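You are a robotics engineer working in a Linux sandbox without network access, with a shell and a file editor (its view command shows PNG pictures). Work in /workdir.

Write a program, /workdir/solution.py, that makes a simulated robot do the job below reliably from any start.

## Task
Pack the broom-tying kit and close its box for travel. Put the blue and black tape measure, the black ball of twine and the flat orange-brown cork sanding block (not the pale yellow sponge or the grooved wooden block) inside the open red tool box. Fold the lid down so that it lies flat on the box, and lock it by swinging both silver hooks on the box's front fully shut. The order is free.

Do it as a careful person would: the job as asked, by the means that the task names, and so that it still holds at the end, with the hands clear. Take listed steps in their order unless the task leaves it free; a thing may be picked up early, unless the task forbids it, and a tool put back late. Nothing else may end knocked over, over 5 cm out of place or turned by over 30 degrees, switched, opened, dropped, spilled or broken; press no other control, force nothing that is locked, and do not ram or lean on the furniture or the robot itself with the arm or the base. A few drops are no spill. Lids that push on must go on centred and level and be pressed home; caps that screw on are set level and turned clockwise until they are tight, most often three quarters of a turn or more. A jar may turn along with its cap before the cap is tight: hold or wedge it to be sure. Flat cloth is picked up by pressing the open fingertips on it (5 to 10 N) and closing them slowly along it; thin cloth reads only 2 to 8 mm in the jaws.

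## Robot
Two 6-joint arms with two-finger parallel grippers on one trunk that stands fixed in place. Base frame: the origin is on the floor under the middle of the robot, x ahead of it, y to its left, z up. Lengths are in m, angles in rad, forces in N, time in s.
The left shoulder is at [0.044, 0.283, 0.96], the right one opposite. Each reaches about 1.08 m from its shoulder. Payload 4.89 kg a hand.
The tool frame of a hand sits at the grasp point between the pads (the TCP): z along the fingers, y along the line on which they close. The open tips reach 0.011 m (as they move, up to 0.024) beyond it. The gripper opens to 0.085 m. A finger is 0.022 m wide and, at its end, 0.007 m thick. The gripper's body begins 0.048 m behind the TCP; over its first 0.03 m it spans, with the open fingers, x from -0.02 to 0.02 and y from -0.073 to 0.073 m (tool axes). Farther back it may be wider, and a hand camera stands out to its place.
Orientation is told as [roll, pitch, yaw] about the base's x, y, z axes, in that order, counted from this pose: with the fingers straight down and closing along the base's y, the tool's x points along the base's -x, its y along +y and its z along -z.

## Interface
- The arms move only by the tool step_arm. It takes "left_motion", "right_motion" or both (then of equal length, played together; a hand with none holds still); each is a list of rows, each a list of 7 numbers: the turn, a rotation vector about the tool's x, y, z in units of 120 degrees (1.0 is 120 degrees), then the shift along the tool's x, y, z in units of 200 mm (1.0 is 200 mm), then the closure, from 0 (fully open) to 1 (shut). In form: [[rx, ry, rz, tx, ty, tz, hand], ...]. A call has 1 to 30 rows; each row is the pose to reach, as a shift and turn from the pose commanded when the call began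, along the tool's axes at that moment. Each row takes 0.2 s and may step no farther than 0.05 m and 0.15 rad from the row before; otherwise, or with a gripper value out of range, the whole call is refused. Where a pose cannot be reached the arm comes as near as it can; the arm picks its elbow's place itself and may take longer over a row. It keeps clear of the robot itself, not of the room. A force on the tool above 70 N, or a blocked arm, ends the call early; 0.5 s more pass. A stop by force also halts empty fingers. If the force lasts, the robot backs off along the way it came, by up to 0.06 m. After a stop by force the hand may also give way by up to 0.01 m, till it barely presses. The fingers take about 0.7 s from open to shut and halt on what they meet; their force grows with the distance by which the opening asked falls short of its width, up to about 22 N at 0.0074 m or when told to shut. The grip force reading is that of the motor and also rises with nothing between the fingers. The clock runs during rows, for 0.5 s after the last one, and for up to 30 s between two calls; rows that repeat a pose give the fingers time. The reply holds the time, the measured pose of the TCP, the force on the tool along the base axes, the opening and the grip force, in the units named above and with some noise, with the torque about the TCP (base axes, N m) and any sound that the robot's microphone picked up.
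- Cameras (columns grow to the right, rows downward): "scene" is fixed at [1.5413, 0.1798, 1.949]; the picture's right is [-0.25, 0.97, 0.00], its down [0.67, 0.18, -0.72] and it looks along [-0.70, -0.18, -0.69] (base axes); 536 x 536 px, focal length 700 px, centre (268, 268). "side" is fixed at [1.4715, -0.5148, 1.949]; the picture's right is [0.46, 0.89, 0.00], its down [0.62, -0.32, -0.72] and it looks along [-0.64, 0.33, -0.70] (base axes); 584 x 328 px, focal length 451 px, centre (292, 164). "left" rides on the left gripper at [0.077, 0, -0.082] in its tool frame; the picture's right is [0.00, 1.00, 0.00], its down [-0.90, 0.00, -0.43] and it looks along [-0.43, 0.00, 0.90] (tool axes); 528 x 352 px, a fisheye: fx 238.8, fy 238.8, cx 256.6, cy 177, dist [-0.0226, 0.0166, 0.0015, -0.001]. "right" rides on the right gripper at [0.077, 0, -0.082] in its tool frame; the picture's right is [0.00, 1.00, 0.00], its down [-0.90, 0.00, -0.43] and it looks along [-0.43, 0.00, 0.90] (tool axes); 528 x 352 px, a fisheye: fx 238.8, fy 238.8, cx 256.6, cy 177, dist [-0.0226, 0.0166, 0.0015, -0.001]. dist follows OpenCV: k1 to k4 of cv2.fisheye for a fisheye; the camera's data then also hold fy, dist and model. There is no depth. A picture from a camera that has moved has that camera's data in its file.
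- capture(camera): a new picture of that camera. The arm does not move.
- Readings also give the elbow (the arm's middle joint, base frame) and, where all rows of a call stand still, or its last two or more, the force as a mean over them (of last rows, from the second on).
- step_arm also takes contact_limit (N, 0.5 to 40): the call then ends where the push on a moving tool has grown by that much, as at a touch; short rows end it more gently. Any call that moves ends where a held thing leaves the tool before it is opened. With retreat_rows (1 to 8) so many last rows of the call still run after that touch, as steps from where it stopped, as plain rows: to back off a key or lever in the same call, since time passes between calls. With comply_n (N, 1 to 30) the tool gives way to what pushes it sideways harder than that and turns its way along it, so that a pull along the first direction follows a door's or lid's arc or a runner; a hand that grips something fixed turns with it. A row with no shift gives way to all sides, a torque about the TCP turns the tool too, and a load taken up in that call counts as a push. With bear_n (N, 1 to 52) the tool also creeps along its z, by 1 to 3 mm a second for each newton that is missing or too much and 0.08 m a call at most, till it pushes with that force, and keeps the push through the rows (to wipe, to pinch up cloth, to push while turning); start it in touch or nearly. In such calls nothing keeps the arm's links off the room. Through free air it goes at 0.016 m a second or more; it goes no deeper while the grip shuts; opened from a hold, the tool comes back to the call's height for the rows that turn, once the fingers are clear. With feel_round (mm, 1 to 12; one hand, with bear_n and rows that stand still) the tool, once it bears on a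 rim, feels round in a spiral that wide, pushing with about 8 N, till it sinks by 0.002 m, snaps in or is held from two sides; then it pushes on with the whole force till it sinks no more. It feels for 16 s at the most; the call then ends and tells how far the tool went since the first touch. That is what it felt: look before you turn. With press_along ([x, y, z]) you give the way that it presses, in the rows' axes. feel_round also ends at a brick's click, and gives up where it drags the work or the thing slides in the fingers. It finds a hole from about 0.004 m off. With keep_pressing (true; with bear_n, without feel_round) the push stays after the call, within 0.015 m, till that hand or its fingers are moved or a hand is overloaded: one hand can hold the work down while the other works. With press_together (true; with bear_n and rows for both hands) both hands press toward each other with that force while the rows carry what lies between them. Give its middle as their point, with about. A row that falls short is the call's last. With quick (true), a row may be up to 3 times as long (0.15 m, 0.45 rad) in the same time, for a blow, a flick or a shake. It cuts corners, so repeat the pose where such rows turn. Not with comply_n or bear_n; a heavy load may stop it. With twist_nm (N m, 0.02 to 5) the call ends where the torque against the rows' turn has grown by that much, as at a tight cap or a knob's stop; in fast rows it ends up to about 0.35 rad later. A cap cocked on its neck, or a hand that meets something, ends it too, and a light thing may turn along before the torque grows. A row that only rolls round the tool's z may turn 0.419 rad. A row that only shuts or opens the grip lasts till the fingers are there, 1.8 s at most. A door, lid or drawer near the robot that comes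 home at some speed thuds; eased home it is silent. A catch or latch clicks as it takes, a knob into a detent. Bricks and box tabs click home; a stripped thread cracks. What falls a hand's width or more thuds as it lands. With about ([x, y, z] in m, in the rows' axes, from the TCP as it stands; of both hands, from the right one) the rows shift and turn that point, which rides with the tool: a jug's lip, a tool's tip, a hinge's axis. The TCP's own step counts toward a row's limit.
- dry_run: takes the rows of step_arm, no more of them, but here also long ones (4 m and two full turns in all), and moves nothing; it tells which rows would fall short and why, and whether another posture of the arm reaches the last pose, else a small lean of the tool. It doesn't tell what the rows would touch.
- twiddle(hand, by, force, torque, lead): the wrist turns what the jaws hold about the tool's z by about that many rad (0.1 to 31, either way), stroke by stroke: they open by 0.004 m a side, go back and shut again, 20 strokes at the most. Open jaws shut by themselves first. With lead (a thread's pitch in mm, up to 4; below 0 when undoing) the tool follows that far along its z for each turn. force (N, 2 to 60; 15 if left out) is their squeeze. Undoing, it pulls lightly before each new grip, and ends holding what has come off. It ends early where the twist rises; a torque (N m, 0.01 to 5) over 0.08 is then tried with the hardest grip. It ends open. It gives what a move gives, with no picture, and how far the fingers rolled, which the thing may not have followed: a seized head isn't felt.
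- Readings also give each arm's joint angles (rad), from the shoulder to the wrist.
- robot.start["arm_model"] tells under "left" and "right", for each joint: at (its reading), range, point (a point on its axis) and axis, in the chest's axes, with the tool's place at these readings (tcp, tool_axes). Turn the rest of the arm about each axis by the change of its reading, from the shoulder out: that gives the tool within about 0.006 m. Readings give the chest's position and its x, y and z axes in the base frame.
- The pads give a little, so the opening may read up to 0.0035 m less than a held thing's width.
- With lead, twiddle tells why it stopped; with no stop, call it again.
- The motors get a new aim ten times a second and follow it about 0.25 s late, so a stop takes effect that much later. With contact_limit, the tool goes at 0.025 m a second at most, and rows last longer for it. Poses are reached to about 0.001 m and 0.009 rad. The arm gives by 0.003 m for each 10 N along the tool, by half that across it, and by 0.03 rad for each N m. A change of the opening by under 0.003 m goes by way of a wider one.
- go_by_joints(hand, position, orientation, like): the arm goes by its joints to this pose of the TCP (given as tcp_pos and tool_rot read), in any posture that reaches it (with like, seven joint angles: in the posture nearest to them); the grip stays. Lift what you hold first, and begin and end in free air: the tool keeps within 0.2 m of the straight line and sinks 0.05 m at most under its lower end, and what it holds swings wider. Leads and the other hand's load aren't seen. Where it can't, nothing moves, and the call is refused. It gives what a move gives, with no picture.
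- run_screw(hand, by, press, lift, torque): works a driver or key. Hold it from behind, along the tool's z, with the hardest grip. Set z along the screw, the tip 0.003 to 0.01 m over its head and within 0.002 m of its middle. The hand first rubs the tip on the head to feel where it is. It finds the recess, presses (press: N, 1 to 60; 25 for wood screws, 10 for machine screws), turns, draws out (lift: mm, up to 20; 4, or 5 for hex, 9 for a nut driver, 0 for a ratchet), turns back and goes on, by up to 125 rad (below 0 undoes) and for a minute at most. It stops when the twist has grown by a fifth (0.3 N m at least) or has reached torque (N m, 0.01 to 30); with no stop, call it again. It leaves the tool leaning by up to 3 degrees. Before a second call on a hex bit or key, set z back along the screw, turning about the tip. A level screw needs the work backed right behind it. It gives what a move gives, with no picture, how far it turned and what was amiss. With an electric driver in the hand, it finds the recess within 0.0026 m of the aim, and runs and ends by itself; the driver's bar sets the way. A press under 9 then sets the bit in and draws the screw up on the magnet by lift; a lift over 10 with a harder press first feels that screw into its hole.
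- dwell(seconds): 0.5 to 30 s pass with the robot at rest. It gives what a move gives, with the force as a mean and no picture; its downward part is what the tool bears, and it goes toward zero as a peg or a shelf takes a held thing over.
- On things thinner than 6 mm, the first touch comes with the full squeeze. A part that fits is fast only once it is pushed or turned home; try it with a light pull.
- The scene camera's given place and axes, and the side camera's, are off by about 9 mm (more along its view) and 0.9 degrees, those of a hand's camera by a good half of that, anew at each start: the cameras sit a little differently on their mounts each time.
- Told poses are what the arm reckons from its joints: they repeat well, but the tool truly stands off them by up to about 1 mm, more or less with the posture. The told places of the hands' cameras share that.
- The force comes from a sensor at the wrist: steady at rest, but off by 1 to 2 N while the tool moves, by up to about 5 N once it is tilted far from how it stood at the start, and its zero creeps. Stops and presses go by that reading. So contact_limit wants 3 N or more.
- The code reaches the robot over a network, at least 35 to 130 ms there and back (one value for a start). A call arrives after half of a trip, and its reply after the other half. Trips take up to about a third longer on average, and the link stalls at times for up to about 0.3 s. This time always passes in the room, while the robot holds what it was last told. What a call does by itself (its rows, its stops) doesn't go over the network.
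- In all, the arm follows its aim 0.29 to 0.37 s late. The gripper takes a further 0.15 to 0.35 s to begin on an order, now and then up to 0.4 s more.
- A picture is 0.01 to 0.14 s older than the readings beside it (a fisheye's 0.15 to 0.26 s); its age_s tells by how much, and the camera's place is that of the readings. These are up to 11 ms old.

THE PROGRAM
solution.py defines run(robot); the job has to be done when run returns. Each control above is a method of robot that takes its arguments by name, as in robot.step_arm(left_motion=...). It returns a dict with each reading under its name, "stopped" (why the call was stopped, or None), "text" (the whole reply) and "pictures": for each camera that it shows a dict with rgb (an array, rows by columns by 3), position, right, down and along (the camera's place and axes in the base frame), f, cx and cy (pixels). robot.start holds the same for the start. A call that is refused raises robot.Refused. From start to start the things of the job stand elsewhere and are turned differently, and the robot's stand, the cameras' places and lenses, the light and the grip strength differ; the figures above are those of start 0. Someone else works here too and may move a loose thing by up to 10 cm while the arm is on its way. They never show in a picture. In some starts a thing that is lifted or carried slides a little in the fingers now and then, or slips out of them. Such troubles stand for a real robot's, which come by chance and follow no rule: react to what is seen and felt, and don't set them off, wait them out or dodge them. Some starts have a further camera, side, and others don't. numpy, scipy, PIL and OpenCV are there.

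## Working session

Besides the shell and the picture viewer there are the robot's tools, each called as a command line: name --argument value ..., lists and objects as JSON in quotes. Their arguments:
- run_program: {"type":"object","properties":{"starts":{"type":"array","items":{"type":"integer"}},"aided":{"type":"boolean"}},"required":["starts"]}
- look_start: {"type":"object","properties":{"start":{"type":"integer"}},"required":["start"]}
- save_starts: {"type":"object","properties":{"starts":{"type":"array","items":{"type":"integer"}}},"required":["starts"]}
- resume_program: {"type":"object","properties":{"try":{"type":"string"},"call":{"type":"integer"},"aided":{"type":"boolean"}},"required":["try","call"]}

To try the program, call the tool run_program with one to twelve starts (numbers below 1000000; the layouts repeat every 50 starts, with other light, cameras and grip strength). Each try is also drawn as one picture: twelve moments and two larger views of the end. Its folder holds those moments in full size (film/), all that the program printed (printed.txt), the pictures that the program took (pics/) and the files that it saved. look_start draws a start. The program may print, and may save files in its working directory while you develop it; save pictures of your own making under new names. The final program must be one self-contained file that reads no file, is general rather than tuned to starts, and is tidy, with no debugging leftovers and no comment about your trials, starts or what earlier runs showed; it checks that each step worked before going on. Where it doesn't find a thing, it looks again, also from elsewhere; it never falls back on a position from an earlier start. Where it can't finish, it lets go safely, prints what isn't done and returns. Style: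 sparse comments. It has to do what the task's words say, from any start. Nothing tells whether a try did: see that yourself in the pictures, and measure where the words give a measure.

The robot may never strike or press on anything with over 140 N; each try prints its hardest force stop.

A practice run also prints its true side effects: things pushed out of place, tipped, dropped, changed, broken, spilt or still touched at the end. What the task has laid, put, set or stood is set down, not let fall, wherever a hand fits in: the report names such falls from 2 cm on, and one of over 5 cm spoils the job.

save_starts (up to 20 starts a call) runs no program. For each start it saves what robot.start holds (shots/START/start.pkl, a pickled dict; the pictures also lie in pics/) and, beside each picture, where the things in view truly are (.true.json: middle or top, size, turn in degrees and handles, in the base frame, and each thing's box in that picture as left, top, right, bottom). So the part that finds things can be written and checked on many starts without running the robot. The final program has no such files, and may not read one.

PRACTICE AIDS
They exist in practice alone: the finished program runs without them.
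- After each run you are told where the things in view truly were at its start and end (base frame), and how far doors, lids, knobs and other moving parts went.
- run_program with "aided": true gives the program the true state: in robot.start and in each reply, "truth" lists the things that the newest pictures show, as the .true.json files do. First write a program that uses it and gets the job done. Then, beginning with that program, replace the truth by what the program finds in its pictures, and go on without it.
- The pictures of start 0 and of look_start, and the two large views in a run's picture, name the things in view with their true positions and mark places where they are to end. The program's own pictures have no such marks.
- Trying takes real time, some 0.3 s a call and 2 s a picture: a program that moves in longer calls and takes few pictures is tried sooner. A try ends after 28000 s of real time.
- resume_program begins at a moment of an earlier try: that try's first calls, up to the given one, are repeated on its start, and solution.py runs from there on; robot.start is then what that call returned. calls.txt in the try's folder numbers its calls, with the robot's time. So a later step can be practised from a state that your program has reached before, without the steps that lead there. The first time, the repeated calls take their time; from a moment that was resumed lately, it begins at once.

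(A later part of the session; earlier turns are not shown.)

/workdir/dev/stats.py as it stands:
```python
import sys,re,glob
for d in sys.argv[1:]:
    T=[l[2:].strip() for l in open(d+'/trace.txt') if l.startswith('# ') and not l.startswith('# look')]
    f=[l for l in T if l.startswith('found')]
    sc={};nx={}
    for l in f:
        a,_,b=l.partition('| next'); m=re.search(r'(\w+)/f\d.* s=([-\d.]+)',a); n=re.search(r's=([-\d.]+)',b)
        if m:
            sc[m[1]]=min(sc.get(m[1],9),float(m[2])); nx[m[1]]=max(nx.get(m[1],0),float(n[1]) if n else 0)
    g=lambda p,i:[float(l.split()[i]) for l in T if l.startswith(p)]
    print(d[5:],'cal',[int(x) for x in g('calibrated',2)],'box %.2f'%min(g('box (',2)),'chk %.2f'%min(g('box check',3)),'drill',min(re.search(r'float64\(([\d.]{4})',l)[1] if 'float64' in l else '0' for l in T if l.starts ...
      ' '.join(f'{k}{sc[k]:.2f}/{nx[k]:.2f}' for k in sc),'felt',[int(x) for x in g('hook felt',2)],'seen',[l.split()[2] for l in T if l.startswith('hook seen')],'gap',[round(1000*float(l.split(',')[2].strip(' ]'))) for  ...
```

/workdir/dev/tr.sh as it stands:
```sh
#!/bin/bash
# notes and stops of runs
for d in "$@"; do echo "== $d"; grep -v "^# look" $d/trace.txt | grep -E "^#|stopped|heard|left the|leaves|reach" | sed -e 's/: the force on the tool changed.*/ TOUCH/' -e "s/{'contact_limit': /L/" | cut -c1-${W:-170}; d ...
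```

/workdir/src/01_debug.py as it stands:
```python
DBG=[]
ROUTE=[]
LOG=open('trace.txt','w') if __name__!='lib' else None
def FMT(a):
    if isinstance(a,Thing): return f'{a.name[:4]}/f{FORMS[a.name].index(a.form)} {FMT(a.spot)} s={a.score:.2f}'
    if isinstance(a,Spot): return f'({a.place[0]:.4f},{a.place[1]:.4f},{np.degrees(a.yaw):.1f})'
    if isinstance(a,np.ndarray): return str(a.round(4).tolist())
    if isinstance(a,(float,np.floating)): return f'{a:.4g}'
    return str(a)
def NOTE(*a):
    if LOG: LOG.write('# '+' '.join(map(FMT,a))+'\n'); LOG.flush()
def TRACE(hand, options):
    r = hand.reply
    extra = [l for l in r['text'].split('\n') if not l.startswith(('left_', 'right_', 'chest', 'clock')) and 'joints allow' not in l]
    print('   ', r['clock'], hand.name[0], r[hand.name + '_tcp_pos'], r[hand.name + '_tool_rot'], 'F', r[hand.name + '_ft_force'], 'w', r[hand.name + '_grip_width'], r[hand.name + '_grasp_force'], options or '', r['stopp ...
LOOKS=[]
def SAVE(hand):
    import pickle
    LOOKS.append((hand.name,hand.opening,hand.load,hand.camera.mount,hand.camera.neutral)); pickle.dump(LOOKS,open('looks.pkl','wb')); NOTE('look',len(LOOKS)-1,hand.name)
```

run_program --starts '[58,54,38,55,56,65,66,73,74,75,81,86]'

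```text
start 58: the program ran to its end; ended at 378 s after 128 calls; force stops 0; side effects: none; picture: runs/021_start58/film.png
truly, at the start (base frame, m): tape measure middle [0.764, -0.192, 0.893], turned -91.0 degrees; tool box middle [0.752, 0.15, 0.922], turned -90.0 degrees; ball of twine middle [0.528, -0.277, 0.895], turned -95.0 degrees; sanding block middle [0.604, -0.116, 0.875], turned -9.0 degrees; tool box lid middle [0.914, 0.15, 1.07], turned to 105.0 degrees (shut 0.0, open 105.0); left tool box latch middle [0.642, 0.242, 0.955], turned to 60.0 degrees (shut 0.0, open 60.0); right tool box latch middle [0.642, 0.002, 0.955], turned to 60.0 degrees (shut 0.0, open 60.0); drill chuck middle [0.827, -0.281, 1.058], turned to 0.0 degrees (shut 0.0, open 360.0)
truly, at the end (base frame, m): tape measure middle [0.751, 0.132, 0.897], turned 90.0 degrees; tool box middle [0.752, 0.15, 0.922], turned -90.0 degrees; ball of twine middle [0.751, 0.033, 0.899], turned -65.0 degrees; sanding block middle [0.751, 0.252, 0.879], turned 90.0 degrees; tool box lid middle [0.749, 0.15, 1.017], turned to -0.0 degrees (shut 0.0, open 105.0); left tool box latch middle [0.642, 0.265, 0.974], turned to 0.0 degrees (shut 0.0, open 60.0); right tool box latch middle [0.642, 0.025, 0.974], turned to 0.0 degrees (shut 0.0, open 60.0)
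truly, parts that move: tool box lid turns from 0 (shut) to 105 (open) degrees: 105 at the start, -0 to 105 on the way, -0 at the end; left tool box latch turns from 0 (shut) to 60 (open) degrees: 60 at the start, -0 to 60 on the way, 0 at the end; right tool box latch turns from 0 (shut) to 60 (open) degrees: 60 at the start, -0 to 60 on the way, 0 at the end; drill chuck turns from 0 (shut) to 360 (open) degrees: 0 at the start, 0 to 0 on the way, 0 at the end; drill direction switch slides from -5 (shut) to 5 (open) mm: 5 at the start, 5 to 5 on the way, 5 at the end; drill trigger slides from 0 (shut) to 8 (open) mm: -0 at the start, -0 to -0 on the way, -0 at the end; drill battery release latch turns from 0 (shut) to 14 (open) degrees: -0 at the start, -0 to -0 on the way, -0 at the end
Done: packed, closed and locked.

start 54: the program ran to its end; ended at 635 s after 214 calls; force stops 0; side effects: none; picture: runs/021_start54/film.png
truly, at the start (base frame, m): tape measure middle [0.604, -0.348, 0.893], turned -64.0 degrees; tool box middle [0.752, 0.1, 0.922], turned -90.0 degrees; ball of twine middle [0.677, -0.503, 0.895], turned -45.0 degrees; sanding block middle [0.581, -0.251, 0.875], turned -2.0 degrees; tool box lid middle [0.914, 0.1, 1.07], turned to 105.0 degrees (shut 0.0, open 105.0); left tool box latch middle [0.642, 0.192, 0.955], turned to 60.0 degrees (shut 0.0, open 60.0); right tool box latch middle [0.642, -0.048, 0.955], turned to 60.0 degrees (shut 0.0, open 60.0)
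truly, at the end (base frame, m): tape measure middle [0.752, 0.203, 0.897], turned -90.0 degrees; tool box middle [0.752, 0.1, 0.922], turned -90.0 degrees; ball of twine middle [0.752, -0.038, 0.899], turned 37.0 degrees; sanding block middle [0.752, 0.082, 0.879], turned 90.0 degrees; tool box lid middle [0.749, 0.1, 1.017], turned to -0.0 degrees (shut 0.0, open 105.0); left tool box latch middle [0.642, 0.215, 0.974], turned to 0.0 degrees (shut 0.0, open 60.0); right tool box latch middle [0.642, -0.025, 0.974], turned to 0.0 degrees (shut 0.0, open 60.0)
truly, parts that move: tool box lid turns from 0 (shut) to 105 (open) degrees: 105 at the start, -0 to 105 on the way, -0 at the end; left tool box latch turns from 0 (shut) to 60 (open) degrees: 60 at the start, 0 to 60 on the way, 0 at the end; right tool box latch turns from 0 (shut) to 60 (open) degrees: 60 at the start, -0 to 60 on the way, 0 at the end; drill chuck turns from 0 (shut) to 360 (open) degrees: 0 at the start, 0 to 0 on the way, 0 at the end; drill trigger slides from 0 (shut) to 8 (open) mm: -0 at the start, -0 to -0 on the way, -0 at the end; drill battery release latch turns from 0 (shut) to 14 (open) degrees: -0 at the start, -0 to -0 on the way, -0 at the end; drill direction switch slides from -5 (shut) to 5 (open) mm: 5 at the start, 5 to 5 on the way, 5 at the end; broom head bristles turns from 0 (shut) to 28 (open) degrees: 0.1 at the start, 0.1 to 0.1 on the way, 0.1 at the end
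Setback: the ball of twine slipped out of the fingers
Setback: the ball of twine slipped out of the fingers
Done: packed, closed and locked.

start 38: the program ran to its end; ended at 520 s after 171 calls; force stops 0; side effects: none; picture: runs/021_start38/film.png
truly, at the start (base frame, m): tape measure middle [0.53, -0.008, 0.893], turned 118.0 degrees; tool box middle [0.744, 0.202, 0.922], turned -92.0 degrees; ball of twine middle [0.482, -0.438, 0.895], turned -93.0 degrees; sanding block middle [0.506, -0.171, 0.875], turned -116.0 degrees; tool box lid middle [0.906, 0.196, 1.07], turned to 105.0 degrees (shut 0.0, open 105.0); left tool box latch middle [0.638, 0.298, 0.955], turned to 60.0 degrees (shut 0.0, open 60.0); right tool box latch middle [0.629, 0.058, 0.955], turned to 60.0 degrees (shut 0.0, open 60.0)
truly, at the end (base frame, m): tape measure middle [0.748, 0.322, 0.897], turned -92.0 degrees; tool box middle [0.744, 0.202, 0.922], turned -92.0 degrees; ball of twine middle [0.739, 0.059, 0.899], turned 46.0 degrees; sanding block middle [0.742, 0.182, 0.879], turned -92.0 degrees; tool box lid middle [0.741, 0.202, 1.017], turned to -0.0 degrees (shut 0.0, open 105.0); left tool box latch middle [0.639, 0.321, 0.974], turned to 0.0 degrees (shut 0.0, open 60.0); right tool box latch middle [0.63, 0.081, 0.974], turned to 0.0 degrees (shut 0.0, open 60.0)
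truly, parts that move: tool box lid turns from 0 (shut) to 105 (open) degrees: 105 at the start, -0 to 105 on the way, -0 at the end; left tool box latch turns from 0 (shut) to 60 (open) degrees: 60 at the start, -0 to 60 on the way, 0 at the end; right tool box latch turns from 0 (shut) to 60 (open) degrees: 60 at the start, -0 to 60 on the way, 0 at the end; drill direction switch slides from -5 (shut) to 5 (open) mm: 5 at the start, 5 to 5 on the way, 5 at the end; drill trigger slides from 0 (shut) to 8 (open) mm: -0 at the start, -0 to -0 on the way, -0 at the end; drill chuck turns from 0 (shut) to 360 (open) degrees: 0 at the start, 0 to 0 on the way, 0 at the end; drill battery release latch turns from 0 (shut) to 14 (open) degrees: -0 at the start, -0 to -0 on the way, -0 at the end; broom head bristles turns from 0 (shut) to 28 (open) degrees: 0.1 at the start, 0.1 to 0.1 on the way, 0.1 at the end
Setback: the ball of twine slipped out of the fingers
Done: packed, closed and locked.

start 55: the program ran to its end; ended at 515 s after 169 calls; force stops 0; side effects: none; picture: runs/021_start55/film.png
truly, at the start (base frame, m): tape measure middle [0.732, -0.261, 0.893], turned 104.0 degrees; tool box middle [0.752, 0.1, 0.922], turned -90.0 degrees; ball of twine middle [0.65, -0.412, 0.895], turned -122.0 degrees; sanding block middle [0.823, -0.194, 0.875], turned 83.0 degrees; tool box lid middle [0.914, 0.1, 1.07], turned to 105.0 degrees (shut 0.0, open 105.0); left tool box latch middle [0.642, 0.192, 0.955], turned to 60.0 degrees (shut 0.0, open 60.0); right tool box latch middle [0.642, -0.048, 0.955], turned to 60.0 degrees (shut 0.0, open 60.0)
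truly, at the end (base frame, m): tape measure middle [0.751, 0.042, 0.897], turned 90.0 degrees; tool box middle [0.752, 0.1, 0.922], turned -90.0 degrees; ball of twine middle [0.764, 0.243, 0.899], turned -77.0 degrees; sanding block middle [0.735, 0.141, 0.879], turned -180.0 degrees; tool box lid middle [0.749, 0.1, 1.017], turned to -0.0 degrees (shut 0.0, open 105.0); left tool box latch middle [0.642, 0.215, 0.974], turned to 0.0 degrees (shut 0.0, open 60.0); right tool box latch middle [0.642, -0.025, 0.974], turned to 0.0 degrees (shut 0.0, open 60.0)
truly, parts that move: tool box lid turns from 0 (shut) to 105 (open) degrees: 105 at the start, -0 to 105 on the way, -0 at the end; left tool box latch turns from 0 (shut) to 60 (open) degrees: 60 at the start, -0 to 60 on the way, 0 at the end; right tool box latch turns from 0 (shut) to 60 (open) degrees: 60 at the start, -0 to 60 on the way, 0 at the end; drill chuck turns from 0 (shut) to 360 (open) degrees: 0 at the start, 0 to 0 on the way, 0 at the end; drill trigger slides from 0 (shut) to 8 (open) mm: -0 at the start, -0 to -0 on the way, -0 at the end; drill battery release latch turns from 0 (shut) to 14 (open) degrees: -0 at the start, -0 to -0 on the way, -0 at the end; drill direction switch slides from -5 (shut) to 5 (open) mm: 5 at the start, 5 to 5 on the way, 5 at the end; broom head bristles turns from 0 (shut) to 28 (open) degrees: 0.1 at the start, 0.1 to 0.1 on the way, 0.1 at the end
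Setback: the ball of twine slipped out of the fingers
Done: packed, closed and locked.

start 56: the program ran to its end; ended at 357 s after 120 calls; force stops 0; side effects: none; picture: runs/021_start56/film.png
truly, at the start (base frame, m): tape measure middle [0.597, -0.132, 0.893], turned -13.0 degrees; tool box middle [0.652, 0.2, 0.922], turned -90.0 degrees; ball of twine middle [0.55, -0.267, 0.895], turned 84.0 degrees; sanding block middle [0.447, -0.04, 0.875], turned 95.0 degrees; tool box lid middle [0.814, 0.2, 1.07], turned to 105.0 degrees (shut 0.0, open 105.0); left tool box latch middle [0.542, 0.292, 0.955], turned to 60.0 degrees (shut 0.0, open 60.0); right tool box latch middle [0.542, 0.052, 0.955], turned to 60.0 degrees (shut 0.0, open 60.0); drill chuck middle [0.727, -0.231, 1.058], turned to 0.0 degrees (shut 0.0, open 360.0)
truly, at the end (base frame, m): tape measure middle [0.651, 0.161, 0.897], turned -90.0 degrees; tool box middle [0.652, 0.2, 0.922], turned -90.0 degrees; ball of twine middle [0.651, 0.061, 0.899], turned 114.0 degrees; sanding block middle [0.65, 0.281, 0.879], turned 90.0 degrees; tool box lid middle [0.649, 0.2, 1.017], turned to -0.0 degrees (shut 0.0, open 105.0); left tool box latch middle [0.542, 0.315, 0.974], turned to 0.0 degrees (shut 0.0, open 60.0); right tool box latch middle [0.542, 0.075, 0.974], turned to 0.0 degrees (shut 0.0, open 60.0)
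truly, parts that move: tool box lid turns from 0 (shut) to 105 (open) degrees: 105 at the start, -0 to 105 on the way, -0 at the end; left tool box latch turns from 0 (shut) to 60 (open) degrees: 60 at the start, -0 to 60 on the way, 0 at the end; right tool box latch turns from 0 (shut) to 60 (open) degrees: 60 at the start, -0 to 60 on the way, 0 at the end; drill chuck turns from 0 (shut) to 360 (open) degrees: 0 at the start, 0 to 0 on the way, 0 at the end; drill direction switch slides from -5 (shut) to 5 (open) mm: 5 at the start, 5 to 5 on the way, 5 at the end; drill trigger slides from 0 (shut) to 8 (open) mm: -0 at the start, -0 to -0 on the way, -0 at the end; drill battery release latch turns from 0 (shut) to 14 (open) degrees: -0 at the start, -0 to -0 on the way, -0 at the end; broom head bristles turns from 0 (shut) to 28 (open) degrees: 0.1 at the start, 0.1 to 0.1 on the way, 0.1 at the end
Done: packed, closed and locked.

start 65: the program ran to its end; ended at 483 s after 162 calls; force stops 0; side effects: none; picture: runs/021_start65/film.png
truly, at the start (base frame, m): tape measure middle [0.603, -0.101, 0.893], turned -122.0 degrees; tool box middle [0.652, 0.15, 0.922], turned -90.0 degrees; ball of twine middle [0.446, -0.446, 0.895], turned -22.0 degrees; sanding block middle [0.574, -0.289, 0.875], turned 148.0 degrees; tool box lid middle [0.814, 0.15, 1.07], turned to 105.0 degrees (shut 0.0, open 105.0); left tool box latch middle [0.542, 0.242, 0.955], turned to 60.0 degrees (shut 0.0, open 60.0); right tool box latch middle [0.542, 0.002, 0.955], turned to 60.0 degrees (shut 0.0, open 60.0); drill chuck middle [0.727, -0.281, 1.058], turned to 0.0 degrees (shut 0.0, open 360.0)
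truly, at the end (base frame, m): tape measure middle [0.651, 0.25, 0.897], turned -90.0 degrees; tool box middle [0.652, 0.15, 0.922], turned -90.0 degrees; ball of twine middle [0.652, 0.009, 0.899], turned -142.0 degrees; sanding block middle [0.65, 0.131, 0.879], turned 90.0 degrees; tool box lid middle [0.649, 0.15, 1.017], turned to -0.0 degrees (shut 0.0, open 105.0); left tool box latch middle [0.542, 0.265, 0.974], turned to 0.0 degrees (shut 0.0, open 60.0); right tool box latch middle [0.542, 0.025, 0.974], turned to 0.0 degrees (shut 0.0, open 60.0); drill direction switch middle [0.709, -0.379, 1.024], slid to 0.005 (shut -0.005, open 0.005)
truly, parts that move: tool box lid turns from 0 (shut) to 105 (open) degrees: 105 at the start, -0 to 105 on the way, -0 at the end; left tool box latch turns from 0 (shut) to 60 (open) degrees: 60 at the start, -0 to 60 on the way, 0 at the end; right tool box latch turns from 0 (shut) to 60 (open) degrees: 60 at the start, -0 to 60 on the way, 0 at the end; drill chuck turns from 0 (shut) to 360 (open) degrees: 0 at the start, 0 to 0 on the way, 0 at the end; drill direction switch slides from -5 (shut) to 5 (open) mm: 5 at the start, 5 to 5 on the way, 5 at the end; drill trigger slides from 0 (shut) to 8 (open) mm: -0 at the start, -0 to -0 on the way, -0 at the end; drill battery release latch turns from 0 (shut) to 14 (open) degrees: -0 at the start, -0 to -0 on the way, -0 at the end; broom head bristles turns from 0 (shut) to 28 (open) degrees: 0.1 at the start, 0.1 to 0.1 on the way, 0.1 at the end
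Setback: the sanding block is not where it was
Done: packed, closed and locked.

start 66: the program ran to its end; ended at 482 s after 162 calls; force stops 0; side effects: none; picture: runs/021_start66/film.png
truly, at the start (base frame, m): tape measure middle [0.658, -0.165, 0.893], turned 41.0 degrees; tool box middle [0.652, 0.15, 0.922], turned -90.0 degrees; ball of twine middle [0.542, -0.446, 0.895], turned 125.0 degrees; sanding block middle [0.511, -0.278, 0.875], turned -27.0 degrees; tool box lid middle [0.814, 0.15, 1.07], turned to 105.0 degrees (shut 0.0, open 105.0); left tool box latch middle [0.542, 0.242, 0.955], turned to 60.0 degrees (shut 0.0, open 60.0); right tool box latch middle [0.542, 0.002, 0.955], turned to 60.0 degrees (shut 0.0, open 60.0)
truly, at the end (base frame, m): tape measure middle [0.652, 0.132, 0.897], turned 90.0 degrees; tool box middle [0.652, 0.151, 0.922], turned -90.0 degrees; ball of twine middle [0.652, 0.032, 0.899], turned -10.0 degrees; sanding block middle [0.652, 0.253, 0.879], turned 90.0 degrees; tool box lid middle [0.65, 0.151, 1.017], turned to -0.0 degrees (shut 0.0, open 105.0); left tool box latch middle [0.543, 0.266, 0.974], turned to 0.0 degrees (shut 0.0, open 60.0); right tool box latch middle [0.542, 0.026, 0.974], turned to 0.0 degrees (shut 0.0, open 60.0); drill direction switch middle [0.709, -0.379, 1.024], slid to 0.005 (shut -0.005, open 0.005); cordless drill middle [0.714, -0.38, 0.998], turned 82.0 degrees
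truly, parts that move: tool box lid turns from 0 (shut) to 105 (open) degrees: 105 at the start, -0 to 105 on the way, -0 at the end; left tool box latch turns from 0 (shut) to 60 (open) degrees: 60 at the start, 0 to 60 on the way, 0 at the end; right tool box latch turns from 0 (shut) to 60 (open) degrees: 60 at the start, 0 to 60 on the way, 0 at the end; drill direction switch slides from -5 (shut) to 5 (open) mm: 5 at the start, 5 to 5 on the way, 5 at the end; drill trigger slides from 0 (shut) to 8 (open) mm: -0 at the start, -0 to -0 on the way, -0 at the end; drill chuck turns from 0 (shut) to 360 (open) degrees: 0 at the start, 0 to 0 on the way, 0 at the end; drill battery release latch turns from 0 (shut) to 14 (open) degrees: -0 at the start, -0 to -0 on the way, -0 at the end; broom head bristles turns from 0 (shut) to 28 (open) degrees: 0.1 at the start, 0.1 to 0.1 on the way, 0.1 at the end
Setback: the ball of twine is not where it was
Done: packed, closed and locked.

start 73: the program ran to its end; ended at 367 s after 122 calls; force stops 0; side effects: none; picture: runs/021_start73/film.png
truly, at the start (base frame, m): tape measure middle [0.853, -0.162, 0.893], turned 17.0 degrees; tool box middle [0.752, 0.1, 0.922], turned -90.0 degrees; ball of twine middle [0.678, -0.431, 0.895], turned 94.0 degrees; sanding block middle [0.551, -0.06, 0.875], turned 93.0 degrees; tool box lid middle [0.914, 0.1, 1.07], turned to 105.0 degrees (shut 0.0, open 105.0); left tool box latch middle [0.642, 0.192, 0.955], turned to 60.0 degrees (shut 0.0, open 60.0); right tool box latch middle [0.642, -0.048, 0.955], turned to 60.0 degrees (shut 0.0, open 60.0); drill chuck middle [0.827, -0.331, 1.058], turned to 0.0 degrees (shut 0.0, open 360.0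)
truly, at the end (base frame, m): tape measure middle [0.752, 0.22, 0.897], turned 90.0 degrees; tool box middle [0.752, 0.1, 0.922], turned -90.0 degrees; ball of twine middle [0.75, -0.019, 0.899], turned 138.0 degrees; sanding block middle [0.75, 0.102, 0.879], turned -90.0 degrees; tool box lid middle [0.749, 0.1, 1.017], turned to -0.0 degrees (shut 0.0, open 105.0); left tool box latch middle [0.642, 0.215, 0.974], turned to 0.0 degrees (shut 0.0, open 60.0); right tool box latch middle [0.642, -0.025, 0.974], turned to 0.0 degrees (shut 0.0, open 60.0)
truly, parts that move: tool box lid turns from 0 (shut) to 105 (open) degrees: 105 at the start, -0 to 105 on the way, -0 at the end; left tool box latch turns from 0 (shut) to 60 (open) degrees: 60 at the start, -0 to 60 on the way, 0 at the end; right tool box latch turns from 0 (shut) to 60 (open) degrees: 60 at the start, -0 to 60 on the way, 0 at the end; drill chuck turns from 0 (shut) to 360 (open) degrees: 0 at the start, 0 to 0 on the way, 0 at the end; drill direction switch slides from -5 (shut) to 5 (open) mm: 5 at the start, 5 to 5 on the way, 5 at the end; drill battery release latch turns from 0 (shut) to 14 (open) degrees: -0 at the start, -0 to -0 on the way, -0 at the end; drill trigger slides from 0 (shut) to 8 (open) mm: -0 at the start, -0 to -0 on the way, -0 at the end; broom head bristles turns from 0 (shut) to 28 (open) degrees: 0.1 at the start, 0.1 to 0.1 on the way, 0.1 at the end
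Done: packed, closed and locked.

start 74: the program ran to its end; ended at 361 s after 122 calls; force stops 0; side effects: none; picture: runs/021_start74/film.png
truly, at the start (base frame, m): tape measure middle [0.483, -0.028, 0.893], turned 106.0 degrees; tool box middle [0.652, 0.15, 0.922], turned -90.0 degrees; ball of twine middle [0.661, -0.127, 0.895], turned 39.0 degrees; sanding block middle [0.534, -0.128, 0.875], turned 169.0 degrees; tool box lid middle [0.814, 0.15, 1.07], turned to 105.0 degrees (shut 0.0, open 105.0); left tool box latch middle [0.542, 0.242, 0.955], turned to 60.0 degrees (shut 0.0, open 60.0); right tool box latch middle [0.542, 0.002, 0.955], turned to 60.0 degrees (shut 0.0, open 60.0); drill chuck middle [0.727, -0.281, 1.058], turned to 0.0 degrees (shut 0.0, open 360.0); drill trigger middle [0.717, -0.357, 1.015], slid to -0.0 (shut 0.0, open 0.008); drill direction switch middle [0.709, -0.379, 1.024], slid to 0.005 (shut -0.005, open 0.005); cordless drill middle [0.714, -0.38, 0.998], turned 82.0 degrees
truly, at the end (base frame, m): tape measure middle [0.651, 0.048, 0.897], turned -1.0 degrees; tool box middle [0.652, 0.15, 0.922], turned -90.0 degrees; ball of twine middle [0.652, 0.27, 0.899], turned 83.0 degrees; sanding block middle [0.651, 0.151, 0.879], turned -90.0 degrees; tool box lid middle [0.649, 0.15, 1.017], turned to -0.0 degrees (shut 0.0, open 105.0); left tool box latch middle [0.542, 0.265, 0.974], turned to 0.0 degrees (shut 0.0, open 60.0); right tool box latch middle [0.542, 0.025, 0.974], turned to 0.0 degrees (shut 0.0, open 60.0); drill direction switch middle [0.709, -0.379, 1.024], slid to 0.005 (shut -0.005, open 0.005); cordless drill middle [0.714, -0.38, 0.998], turned 82.0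 degrees
truly, parts that move: tool box lid turns from 0 (shut) to 105 (open) degrees: 105 at the start, -0 to 105 on the way, -0 at the end; left tool box latch turns from 0 (shut) to 60 (open) degrees: 60 at the start, -0 to 60 on the way, 0 at the end; right tool box latch turns from 0 (shut) to 60 (open) degrees: 60 at the start, -0 to 60 on the way, 0 at the end; drill chuck turns from 0 (shut) to 360 (open) degrees: 0 at the start, 0 to 0 on the way, 0 at the end; drill trigger slides from 0 (shut) to 8 (open) mm: -0 at the start, -0 to -0 on the way, -0 at the end; drill direction switch slides from -5 (shut) to 5 (open) mm: 5 at the start, 5 to 5 on the way, 5 at the end; drill battery release latch turns from 0 (shut) to 14 (open) degrees: -0 at the start, -0 to -0 on the way, -0 at the end; broom head bristles turns from 0 (shut) to 28 (open) degrees: 0.1 at the start, 0.1 to 0.1 on the way, 0.1 at the end
Done: packed, closed and locked.

start 75: the program ran to its end; ended at 377 s after 127 calls; force stops 0; side effects: none; picture: runs/021_start75/film.png
truly, at the start (base frame, m): tape measure middle [0.783, -0.159, 0.893], turned 160.0 degrees; tool box middle [0.752, 0.15, 0.922], turned -90.0 degrees; ball of twine middle [0.781, -0.243, 0.895], turned 176.0 degrees; sanding block middle [0.656, -0.177, 0.875], turned 13.0 degrees; tool box lid middle [0.914, 0.15, 1.07], turned to 105.0 degrees (shut 0.0, open 105.0); left tool box latch middle [0.642, 0.242, 0.955], turned to 60.0 degrees (shut 0.0, open 60.0); right tool box latch middle [0.642, 0.002, 0.955], turned to 60.0 degrees (shut 0.0, open 60.0); drill chuck middle [0.827, -0.281, 1.058], turned to 0.0 degrees (shut 0.0, open 360.0); drill direction switch middle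 [0.809, -0.379, 1.024], slid to 0.005 (shut -0.005, open 0.005); drill trigger middle [0.817, -0.357, 1.015], slid to -0.0 (shut 0.0, open 0.008); cordless drill middle [0.814, -0.38, 0.998], turned 82.0 degrees
truly, at the end (base frame, m): tape measure middle [0.75, 0.03, 0.897], turned 89.0 degrees; tool box middle [0.752, 0.15, 0.922], turned -90.0 degrees; ball of twine middle [0.75, 0.131, 0.899], turned -20.0 degrees; sanding block middle [0.751, 0.253, 0.879], turned -90.0 degrees; tool box lid middle [0.749, 0.15, 1.017], turned to -0.0 degrees (shut 0.0, open 105.0); left tool box latch middle [0.642, 0.265, 0.974], turned to 0.0 degrees (shut 0.0, open 60.0); right tool box latch middle [0.642, 0.025, 0.974], turned to 0.0 degrees (shut 0.0, open 60.0)
truly, parts that move: tool box lid turns from 0 (shut) to 105 (open) degrees: 105 at the start, -0 to 105 on the way, -0 at the end; left tool box latch turns from 0 (shut) to 60 (open) degrees: 60 at the start, -0 to 60 on the way, 0 at the end; right tool box latch turns from 0 (shut) to 60 (open) degrees: 60 at the start, -0 to 60 on the way, 0 at the end; drill chuck turns from 0 (shut) to 360 (open) degrees: 0 at the start, 0 to 0 on the way, 0 at the end; drill direction switch slides from -5 (shut) to 5 (open) mm: 5 at the start, 5 to 5 on the way, 5 at the end; drill trigger slides from 0 (shut) to 8 (open) mm: -0 at the start, -0 to -0 on the way, -0 at the end; drill battery release latch turns from 0 (shut) to 14 (open) degrees: -0 at the start, -0 to -0 on the way, -0 at the end; broom head bristles turns from 0 (shut) to 28 (open) degrees: 0.1 at the start, 0.1 to 0.1 on the way, 0.1 at the end
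Done: packed, closed and locked.

start 81: the program ran to its end; ended at 485 s after 168 calls; force stops 0; side effects: none; picture: runs/021_start81/film.png
truly, at the start (base frame, m): tape measure middle [0.564, -0.294, 0.893], turned -6.0 degrees; tool box middle [0.702, 0.15, 0.922], turned -90.0 degrees; ball of twine middle [0.611, -0.518, 0.895], turned 114.0 degrees; sanding block middle [0.702, -0.126, 0.875], turned -31.0 degrees; tool box lid middle [0.864, 0.15, 1.07], turned to 105.0 degrees (shut 0.0, open 105.0); left tool box latch middle [0.592, 0.242, 0.955], turned to 60.0 degrees (shut 0.0, open 60.0); right tool box latch middle [0.592, 0.002, 0.955], turned to 60.0 degrees (shut 0.0, open 60.0); drill chuck middle [0.777, -0.281, 1.058], turned to 0.0 degrees (shut 0.0, open 360.0); drill direction switch middle [0.759, -0.379, 1.024], slid to 0.005 (shut -0.005, open 0.005); drill trigger middle [0.767, -0.357, 1.015], slid to -0.0 (shut 0.0, open 0.008); cordless drill middle [0.764, -0.38, 0.998], turned 82.0 degrees
truly, at the end (base frame, m): tape measure middle [0.701, 0.108, 0.897], turned -90.0 degrees; tool box middle [0.702, 0.15, 0.922], turned -90.0 degrees; ball of twine middle [0.702, 0.012, 0.899], turned 158.0 degrees; sanding block middle [0.701, 0.229, 0.879], turned -90.0 degrees; tool box lid middle [0.699, 0.15, 1.017], turned to -0.0 degrees (shut 0.0, open 105.0); left tool box latch middle [0.592, 0.265, 0.974], turned to 0.0 degrees (shut 0.0, open 60.0); right tool box latch middle [0.592, 0.025, 0.974], turned to 0.0 degrees (shut 0.0, open 60.0)
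truly, parts that move: tool box lid turns from 0 (shut) to 105 (open) degrees: 105 at the start, -0 to 105 on the way, -0 at the end; left tool box latch turns from 0 (shut) to 60 (open) degrees: 60 at the start, -0 to 60 on the way, 0 at the end; right tool box latch turns from 0 (shut) to 60 (open) degrees: 60 at the start, -0 to 60 on the way, 0 at the end; drill chuck turns from 0 (shut) to 360 (open) degrees: 0 at the start, 0 to 0 on the way, 0 at the end; drill direction switch slides from -5 (shut) to 5 (open) mm: 5 at the start, 5 to 5 on the way, 5 at the end; drill trigger slides from 0 (shut) to 8 (open) mm: -0 at the start, -0 to -0 on the way, -0 at the end; drill battery release latch turns from 0 (shut) to 14 (open) degrees: -0 at the start, -0 to -0 on the way, -0 at the end; broom head bristles turns from 0 (shut) to 28 (open) degrees: 0.1 at the start, 0.1 to 0.1 on the way, 0.1 at the end
Setback: the sanding block slipped out of the fingers
Done: packed, closed and locked.

start 86: the program ran to its end; ended at 390 s after 125 calls; force stops 0; side effects: none; picture: runs/021_start86/film.png
truly, at the start (base frame, m): tape measure middle [0.66, -0.344, 0.893], turned -87.0 degrees; tool box middle [0.752, 0.15, 0.922], turned -90.0 degrees; ball of twine middle [0.544, -0.385, 0.895], turned 146.0 degrees; sanding block middle [0.557, -0.183, 0.875], turned -148.0 degrees; tool box lid middle [0.914, 0.15, 1.07], turned to 105.0 degrees (shut 0.0, open 105.0); left tool box latch middle [0.642, 0.242, 0.955], turned to 60.0 degrees (shut 0.0, open 60.0); right tool box latch middle [0.642, 0.002, 0.955], turned to 60.0 degrees (shut 0.0, open 60.0); drill chuck middle [0.827, -0.281, 1.058], turned to 0.0 degrees (shut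 0.0, open 360.0)
truly, at the end (base frame, m): tape measure middle [0.751, 0.014, 0.897], turned -90.0 degrees; tool box middle [0.752, 0.15, 0.922], turned -90.0 degrees; ball of twine middle [0.75, 0.109, 0.899], turned -49.0 degrees; sanding block middle [0.752, 0.248, 0.879], turned 90.0 degrees; tool box lid middle [0.75, 0.15, 1.017], turned to -0.0 degrees (shut 0.0, open 105.0); left tool box latch middle [0.642, 0.265, 0.974], turned to 0.0 degrees (shut 0.0, open 60.0); right tool box latch middle [0.642, 0.025, 0.974], turned to 0.0 degrees (shut 0.0, open 60.0)
truly, parts that move: tool box lid turns from 0 (shut) to 105 (open) degrees: 105 at the start, -0 to 105 on the way, -0 at the end; left tool box latch turns from 0 (shut) to 60 (open) degrees: 60 at the start, -0 to 60 on the way, 0 at the end; right tool box latch turns from 0 (shut) to 60 (open) degrees: 60 at the start, -0 to 60 on the way, 0 at the end; drill chuck turns from 0 (shut) to 360 (open) degrees: 0 at the start, 0 to 0 on the way, 0 at the end; drill direction switch slides from -5 (shut) to 5 (open) mm: 5 at the start, 5 to 5 on the way, 5 at the end; drill trigger slides from 0 (shut) to 8 (open) mm: -0 at the start, -0 to -0 on the way, -0 at the end; drill battery release latch turns from 0 (shut) to 14 (open) degrees: -0 at the start, -0 to -0 on the way, -0 at the end; broom head bristles turns from 0 (shut) to 28 (open) degrees: 0.1 at the start, 0.1 to 0.1 on the way, 0.1 at the end
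Done: packed, closed and locked.
```

```bash
cd /workdir; python dev/stats.py runs/021_*; for s in 54 38 55 81; do echo == $s; W=170 dev/tr.sh runs/021_start$s | grep -v "^# carry" | grep -A8 "left the" | grep -E "left the|found" | cut -c1-125; done; grep -h "^# carry" runs/021_*/trace.txt | grep -c None; grep -h "Missed\|Error" runs/02[01]_*/printed.txt runs/019_*/printed.txt | sort | uniq -c
```

```text
021_start38 cal [1685] box 0.34 chk 0.21 drill 0.42 sand0.65/0.34 tape0.55/0.00 ball0.68/0.35 felt [6, 6] seen ['0', '-1'] gap [7, 0, -2]
021_start54 cal [1184] box 0.34 chk 0.21 drill 0.43 sand0.64/0.33 tape0.60/0.00 ball0.62/0.28 felt [7, 7] seen ['1', '-1'] gap [0, 0, 0]
021_start55 cal [1332] box 0.34 chk 0.23 drill 0.43 sand0.65/0.38 tape0.59/0.01 ball0.65/0.31 felt [7, 7] seen ['0', '1'] gap [6, 0, 0]
021_start56 cal [1420] box 0.33 chk 0.27 drill 0.48 sand0.68/0.33 tape0.67/0.00 ball0.69/0.28 felt [5, 6] seen ['0', '0'] gap [0, 0, 0]
021_start58 cal [1095] box 0.34 chk 0.23 drill 0.43 sand0.68/0.35 tape0.64/0.00 ball0.61/0.25 felt [7, 8] seen ['-1', '0'] gap [5, 6, 0]
021_start65 cal [1151] box 0.30 chk 0.24 drill 0.47 sand0.64/0.35 tape0.52/0.00 ball0.68/0.39 felt [4, 4] seen ['-1', '-1'] gap [0, 0, 0]
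021_start66 cal [1022] box 0.34 chk 0.26 drill 0.45 sand0.67/0.37 tape0.59/0.00 ball0.64/0.52 felt [7, 6] seen ['0', '-1'] gap [0, 0, 1]
021_start73 cal [1375] box 0.32 chk 0.22 drill 0.46 sand0.64/0.35 tape0.63/0.01 ball0.58/0.27 felt [3, 3] seen ['0', '0'] gap [7, 0, 1]
021_start74 cal [1101] box 0.31 chk 0.26 drill 0.45 sand0.64/0.30 tape0.55/0.00 ball0.63/0.51 felt [5, 5] seen ['0', '-1'] gap [0, 0, 0]
021_start75 cal [1289] box 0.30 chk 0.22 drill 0.43 sand0.65/0.31 tape0.65/0.00 ball0.61/0.24 felt [3, 3] seen ['0', '0'] gap [1, 1, 0]
021_start81 cal [1102] box 0.35 chk 0.28 drill 0.44 sand0.68/0.34 tape0.68/0.01 ball0.70/0.26 felt [5, 5] seen ['0', '-1'] gap [0, 1, 0]
021_start86 cal [985] box 0.34 chk 0.27 drill 0.46 sand0.67/0.34 tape0.68/0.03 ball0.62/0.25 felt [7, 6] seen ['0', '1'] gap [1, 1, 1]
== 54
    195.1 r [0.6927, -0.3759, 0.9376] [-0.002, -0.122, -0.75] F [-0.2, 0.2, 0.4] w 0.0623 0.4  stopped in row 19 (right hand)
# found sand/f0 (0.7547,0.0839,90.2) s=0.69 | next sand/f2 (0.7417,0.0811,-1.9) s=0.29
# found tape/f0 (0.7555,0.2064,94.6) s=0.61 | next tape/f0 (0.7340,0.6416,94.6) s=0.00
# found ball/f0 (0.6750,-0.3696,0.0) s=0.64 | next ball/f1 (0.9516,-0.4305,136.1) s=0.26
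    326.6 r [0.7634, -0.2103, 0.9415] [-0.009, -0.122, -0.908] F [0.1, 0.3, 0.5] w 0.0623 0.1  stopped in row 21 (right hand)
# found sand/f0 (0.7546,0.0840,90.1) s=0.70 | next sand/f2 (0.7419,0.0806,-0.2) s=0.27
# found tape/f0 (0.7557,0.2065,88.6) s=0.60 | next tape/f0 (0.9563,0.6336,155.6) s=0.00
# found ball/f0 (0.7743,-0.2269,0.0) s=0.69 | next ball/f0 (0.9777,-0.1858,0.0) s=0.19
== 38
    216.6 r [0.7156, -0.206, 0.9389] [-0.009, -0.244, -1.215] F [-0.2, 0.5, -0.3] w 0.0627 0.1  stopped in row 24 (right hand
# found sand/f0 (0.7439,0.1821,88.0) s=0.69 | next sand/f2 (0.7308,0.1613,-2.3) s=0.34
# found tape/f0 (0.7532,0.3245,94.7) s=0.55 | next
# found ball/f0 (0.6851,-0.2946,0.0) s=0.70 | next ball/f1 (0.8923,-0.4080,4.0) s=0.29
== 55
    202.0 r [0.7051, -0.2659, 0.9391] [0.005, -0.515, 1.176] F [0.3, -1.2, -0.8] w 0.0605 0.0  stopped in row 10 (right hand)
# found sand/f0 (0.7354,0.1432,-0.2) s=0.70 | next sand/f2 (0.7476,0.1430,0.9) s=0.29
# found tape/f0 (0.7517,0.0441,93.8) s=0.59 | next tape/f0 (0.7368,0.6434,92.5) s=0.01
# found ball/f0 (0.6711,-0.3662,0.0) s=0.65 | next ball/f1 (0.9924,-0.1487,10.8) s=0.31
== 81
    99.8 r [0.6938, -0.0875, 1.0412] [-0.002, 0.246, 0.232] F [-0.2, 0.8, 0.8] w 0.0493 0.0  stopped in row 13 (right hand): 
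# found sand/f0 (0.6895,-0.1212,163.9) s=0.76 | next sand/f2 (0.6639,-0.1202,53.2) s=0.27
# found tape/f0 (0.5624,-0.2968,-6.8) s=0.76 | next tape/f0 (0.9192,0.6757,153.5) s=0.00
# found ball/f0 (0.6083,-0.5190,0.0) s=0.70 | next ball/f0 (0.9308,-0.3650,0.0) s=0.26
0
```

View /workdir/runs/021_start55/film.png

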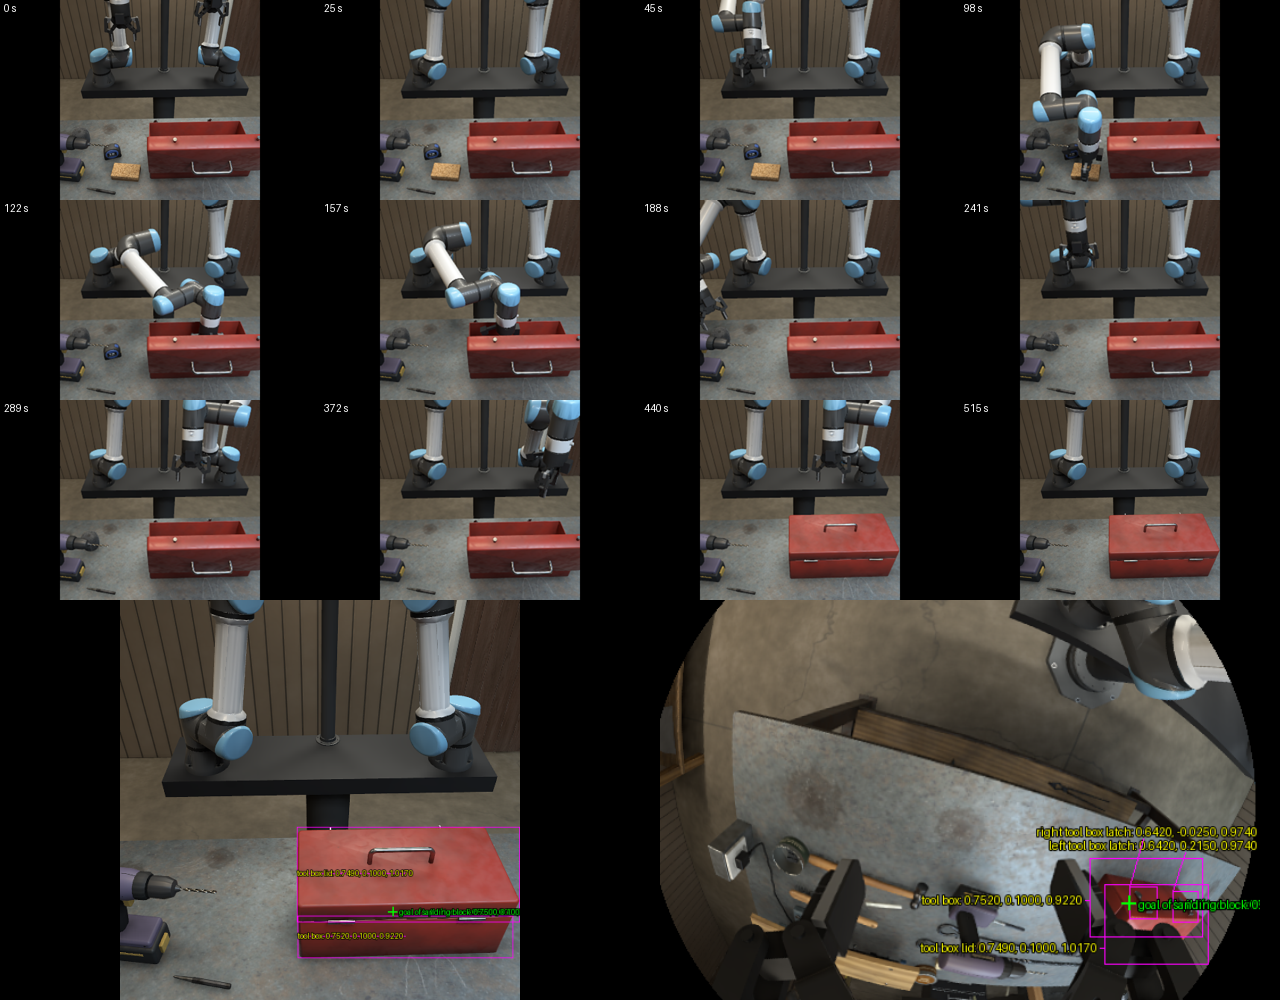

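```bash
cd /workdir; ls; ls src dev runs | head -80; grep "found ball" runs/021_start66/trace.txt runs/021_start74/trace.txt; cat dev/final.sh
```

```text
dev
pics
runs
shots
solution.py
src
start0
view
dev:
70_job_old.py
a.txt
b.txt
base.py
cal
cal004.pkl
drop.py
drops.py
e1.py
ed.py
exp.py
final.sh
force.py
kin.py
lay.py
lib.py
mk.sh
mont.py
solution_011.py
src_018
stats.py
summ.py
t1.py
t10.py
t11.py
t12.py
t13.py
t14.py
t15.py
t16.py
t17.py
t18.py
t19.py
t2.py
t20.py
t21.py
t21.txt
t22.py
t23.py
t24.py
t25.py
t26.py
t27.py
t27b.py
t28.py
t29.py
t3.py
t4.py
t5.py
t6.py
t7.py
t8.py
t9.py
t_cal.py
tr.sh

runs:
003_start0
004_start0
004_start1
004_start14
004_start19
004_start22
004_start26
004_start29
004_start32
004_start38
004_start5
005_start0
006_start0
007_start0
008_start1
009_start2
009_start21
010_start0
010_start2
010_start3
010_start4
010_start5
runs/021_start66/trace.txt:# found ball/f0 (0.5406,-0.4468,0.0) s=0.66 | next ball/f0 (0.8319,0.7073,0.0) s=0.52
runs/021_start66/trace.txt:# found ball/f0 (0.5403,-0.4466,0.0) s=0.66 | next ball/f0 (0.8338,0.7059,0.0) s=0.39
runs/021_start66/trace.txt:# found ball/f0 (0.6537,0.0322,0.0) s=0.64 | next ball/f0 (0.3536,0.0867,0.0) s=0.28
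runs/021_start74/trace.txt:# found ball/f0 (0.6594,-0.1258,0.0) s=0.68 | next ball/f0 (0.8321,0.7048,0.0) s=0.51
runs/021_start74/trace.txt:# found ball/f0 (0.6545,0.2721,0.0) s=0.63 | next ball/f0 (0.3510,0.0851,0.0) s=0.27
#!/bin/bash
# the build without any debugging
cd /workdir; for f in src/[0-8]*.py; do [ $f = src/01_debug.py ] || { cat $f; echo; echo; }; done | grep -vE "^ *(NOTE\(|TRACE\(|SAVE\(|DBG\[:\]|ROUTE\[:\]|if ROUTE\[0\])" | python -c "
import sys,re
s=sys.stdin.read(); s=re.sub(r'\n{4,}','\n\n\n',s); open('${1:-solution.py}','w').write(s.rstrip()+'\n')"
```

```bash
cd /workdir; wc -l src/*; grep -n "felt" src/*
```

```text
   23 src/00_head.py
   19 src/01_debug.py
   63 src/10_geometry.py
  107 src/20_camera.py
   80 src/25_calib.py
  129 src/30_things.py
  231 src/40_finding.py
  134 src/50_arm.py
  287 src/60_planning.py
  506 src/70_job.py
 1579 total
src/70_job.py:433:        """Pushes a hook round to its stop. Returns whether it felt the stop, and a picture of the box's front."""
src/70_job.py:450:        NOTE('hook felt', reached)
src/70_job.py:461:                felt, view = self.shut_hook(pivot)
src/70_job.py:464:                if not felt or angle is None or angle > np.radians(5):
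```

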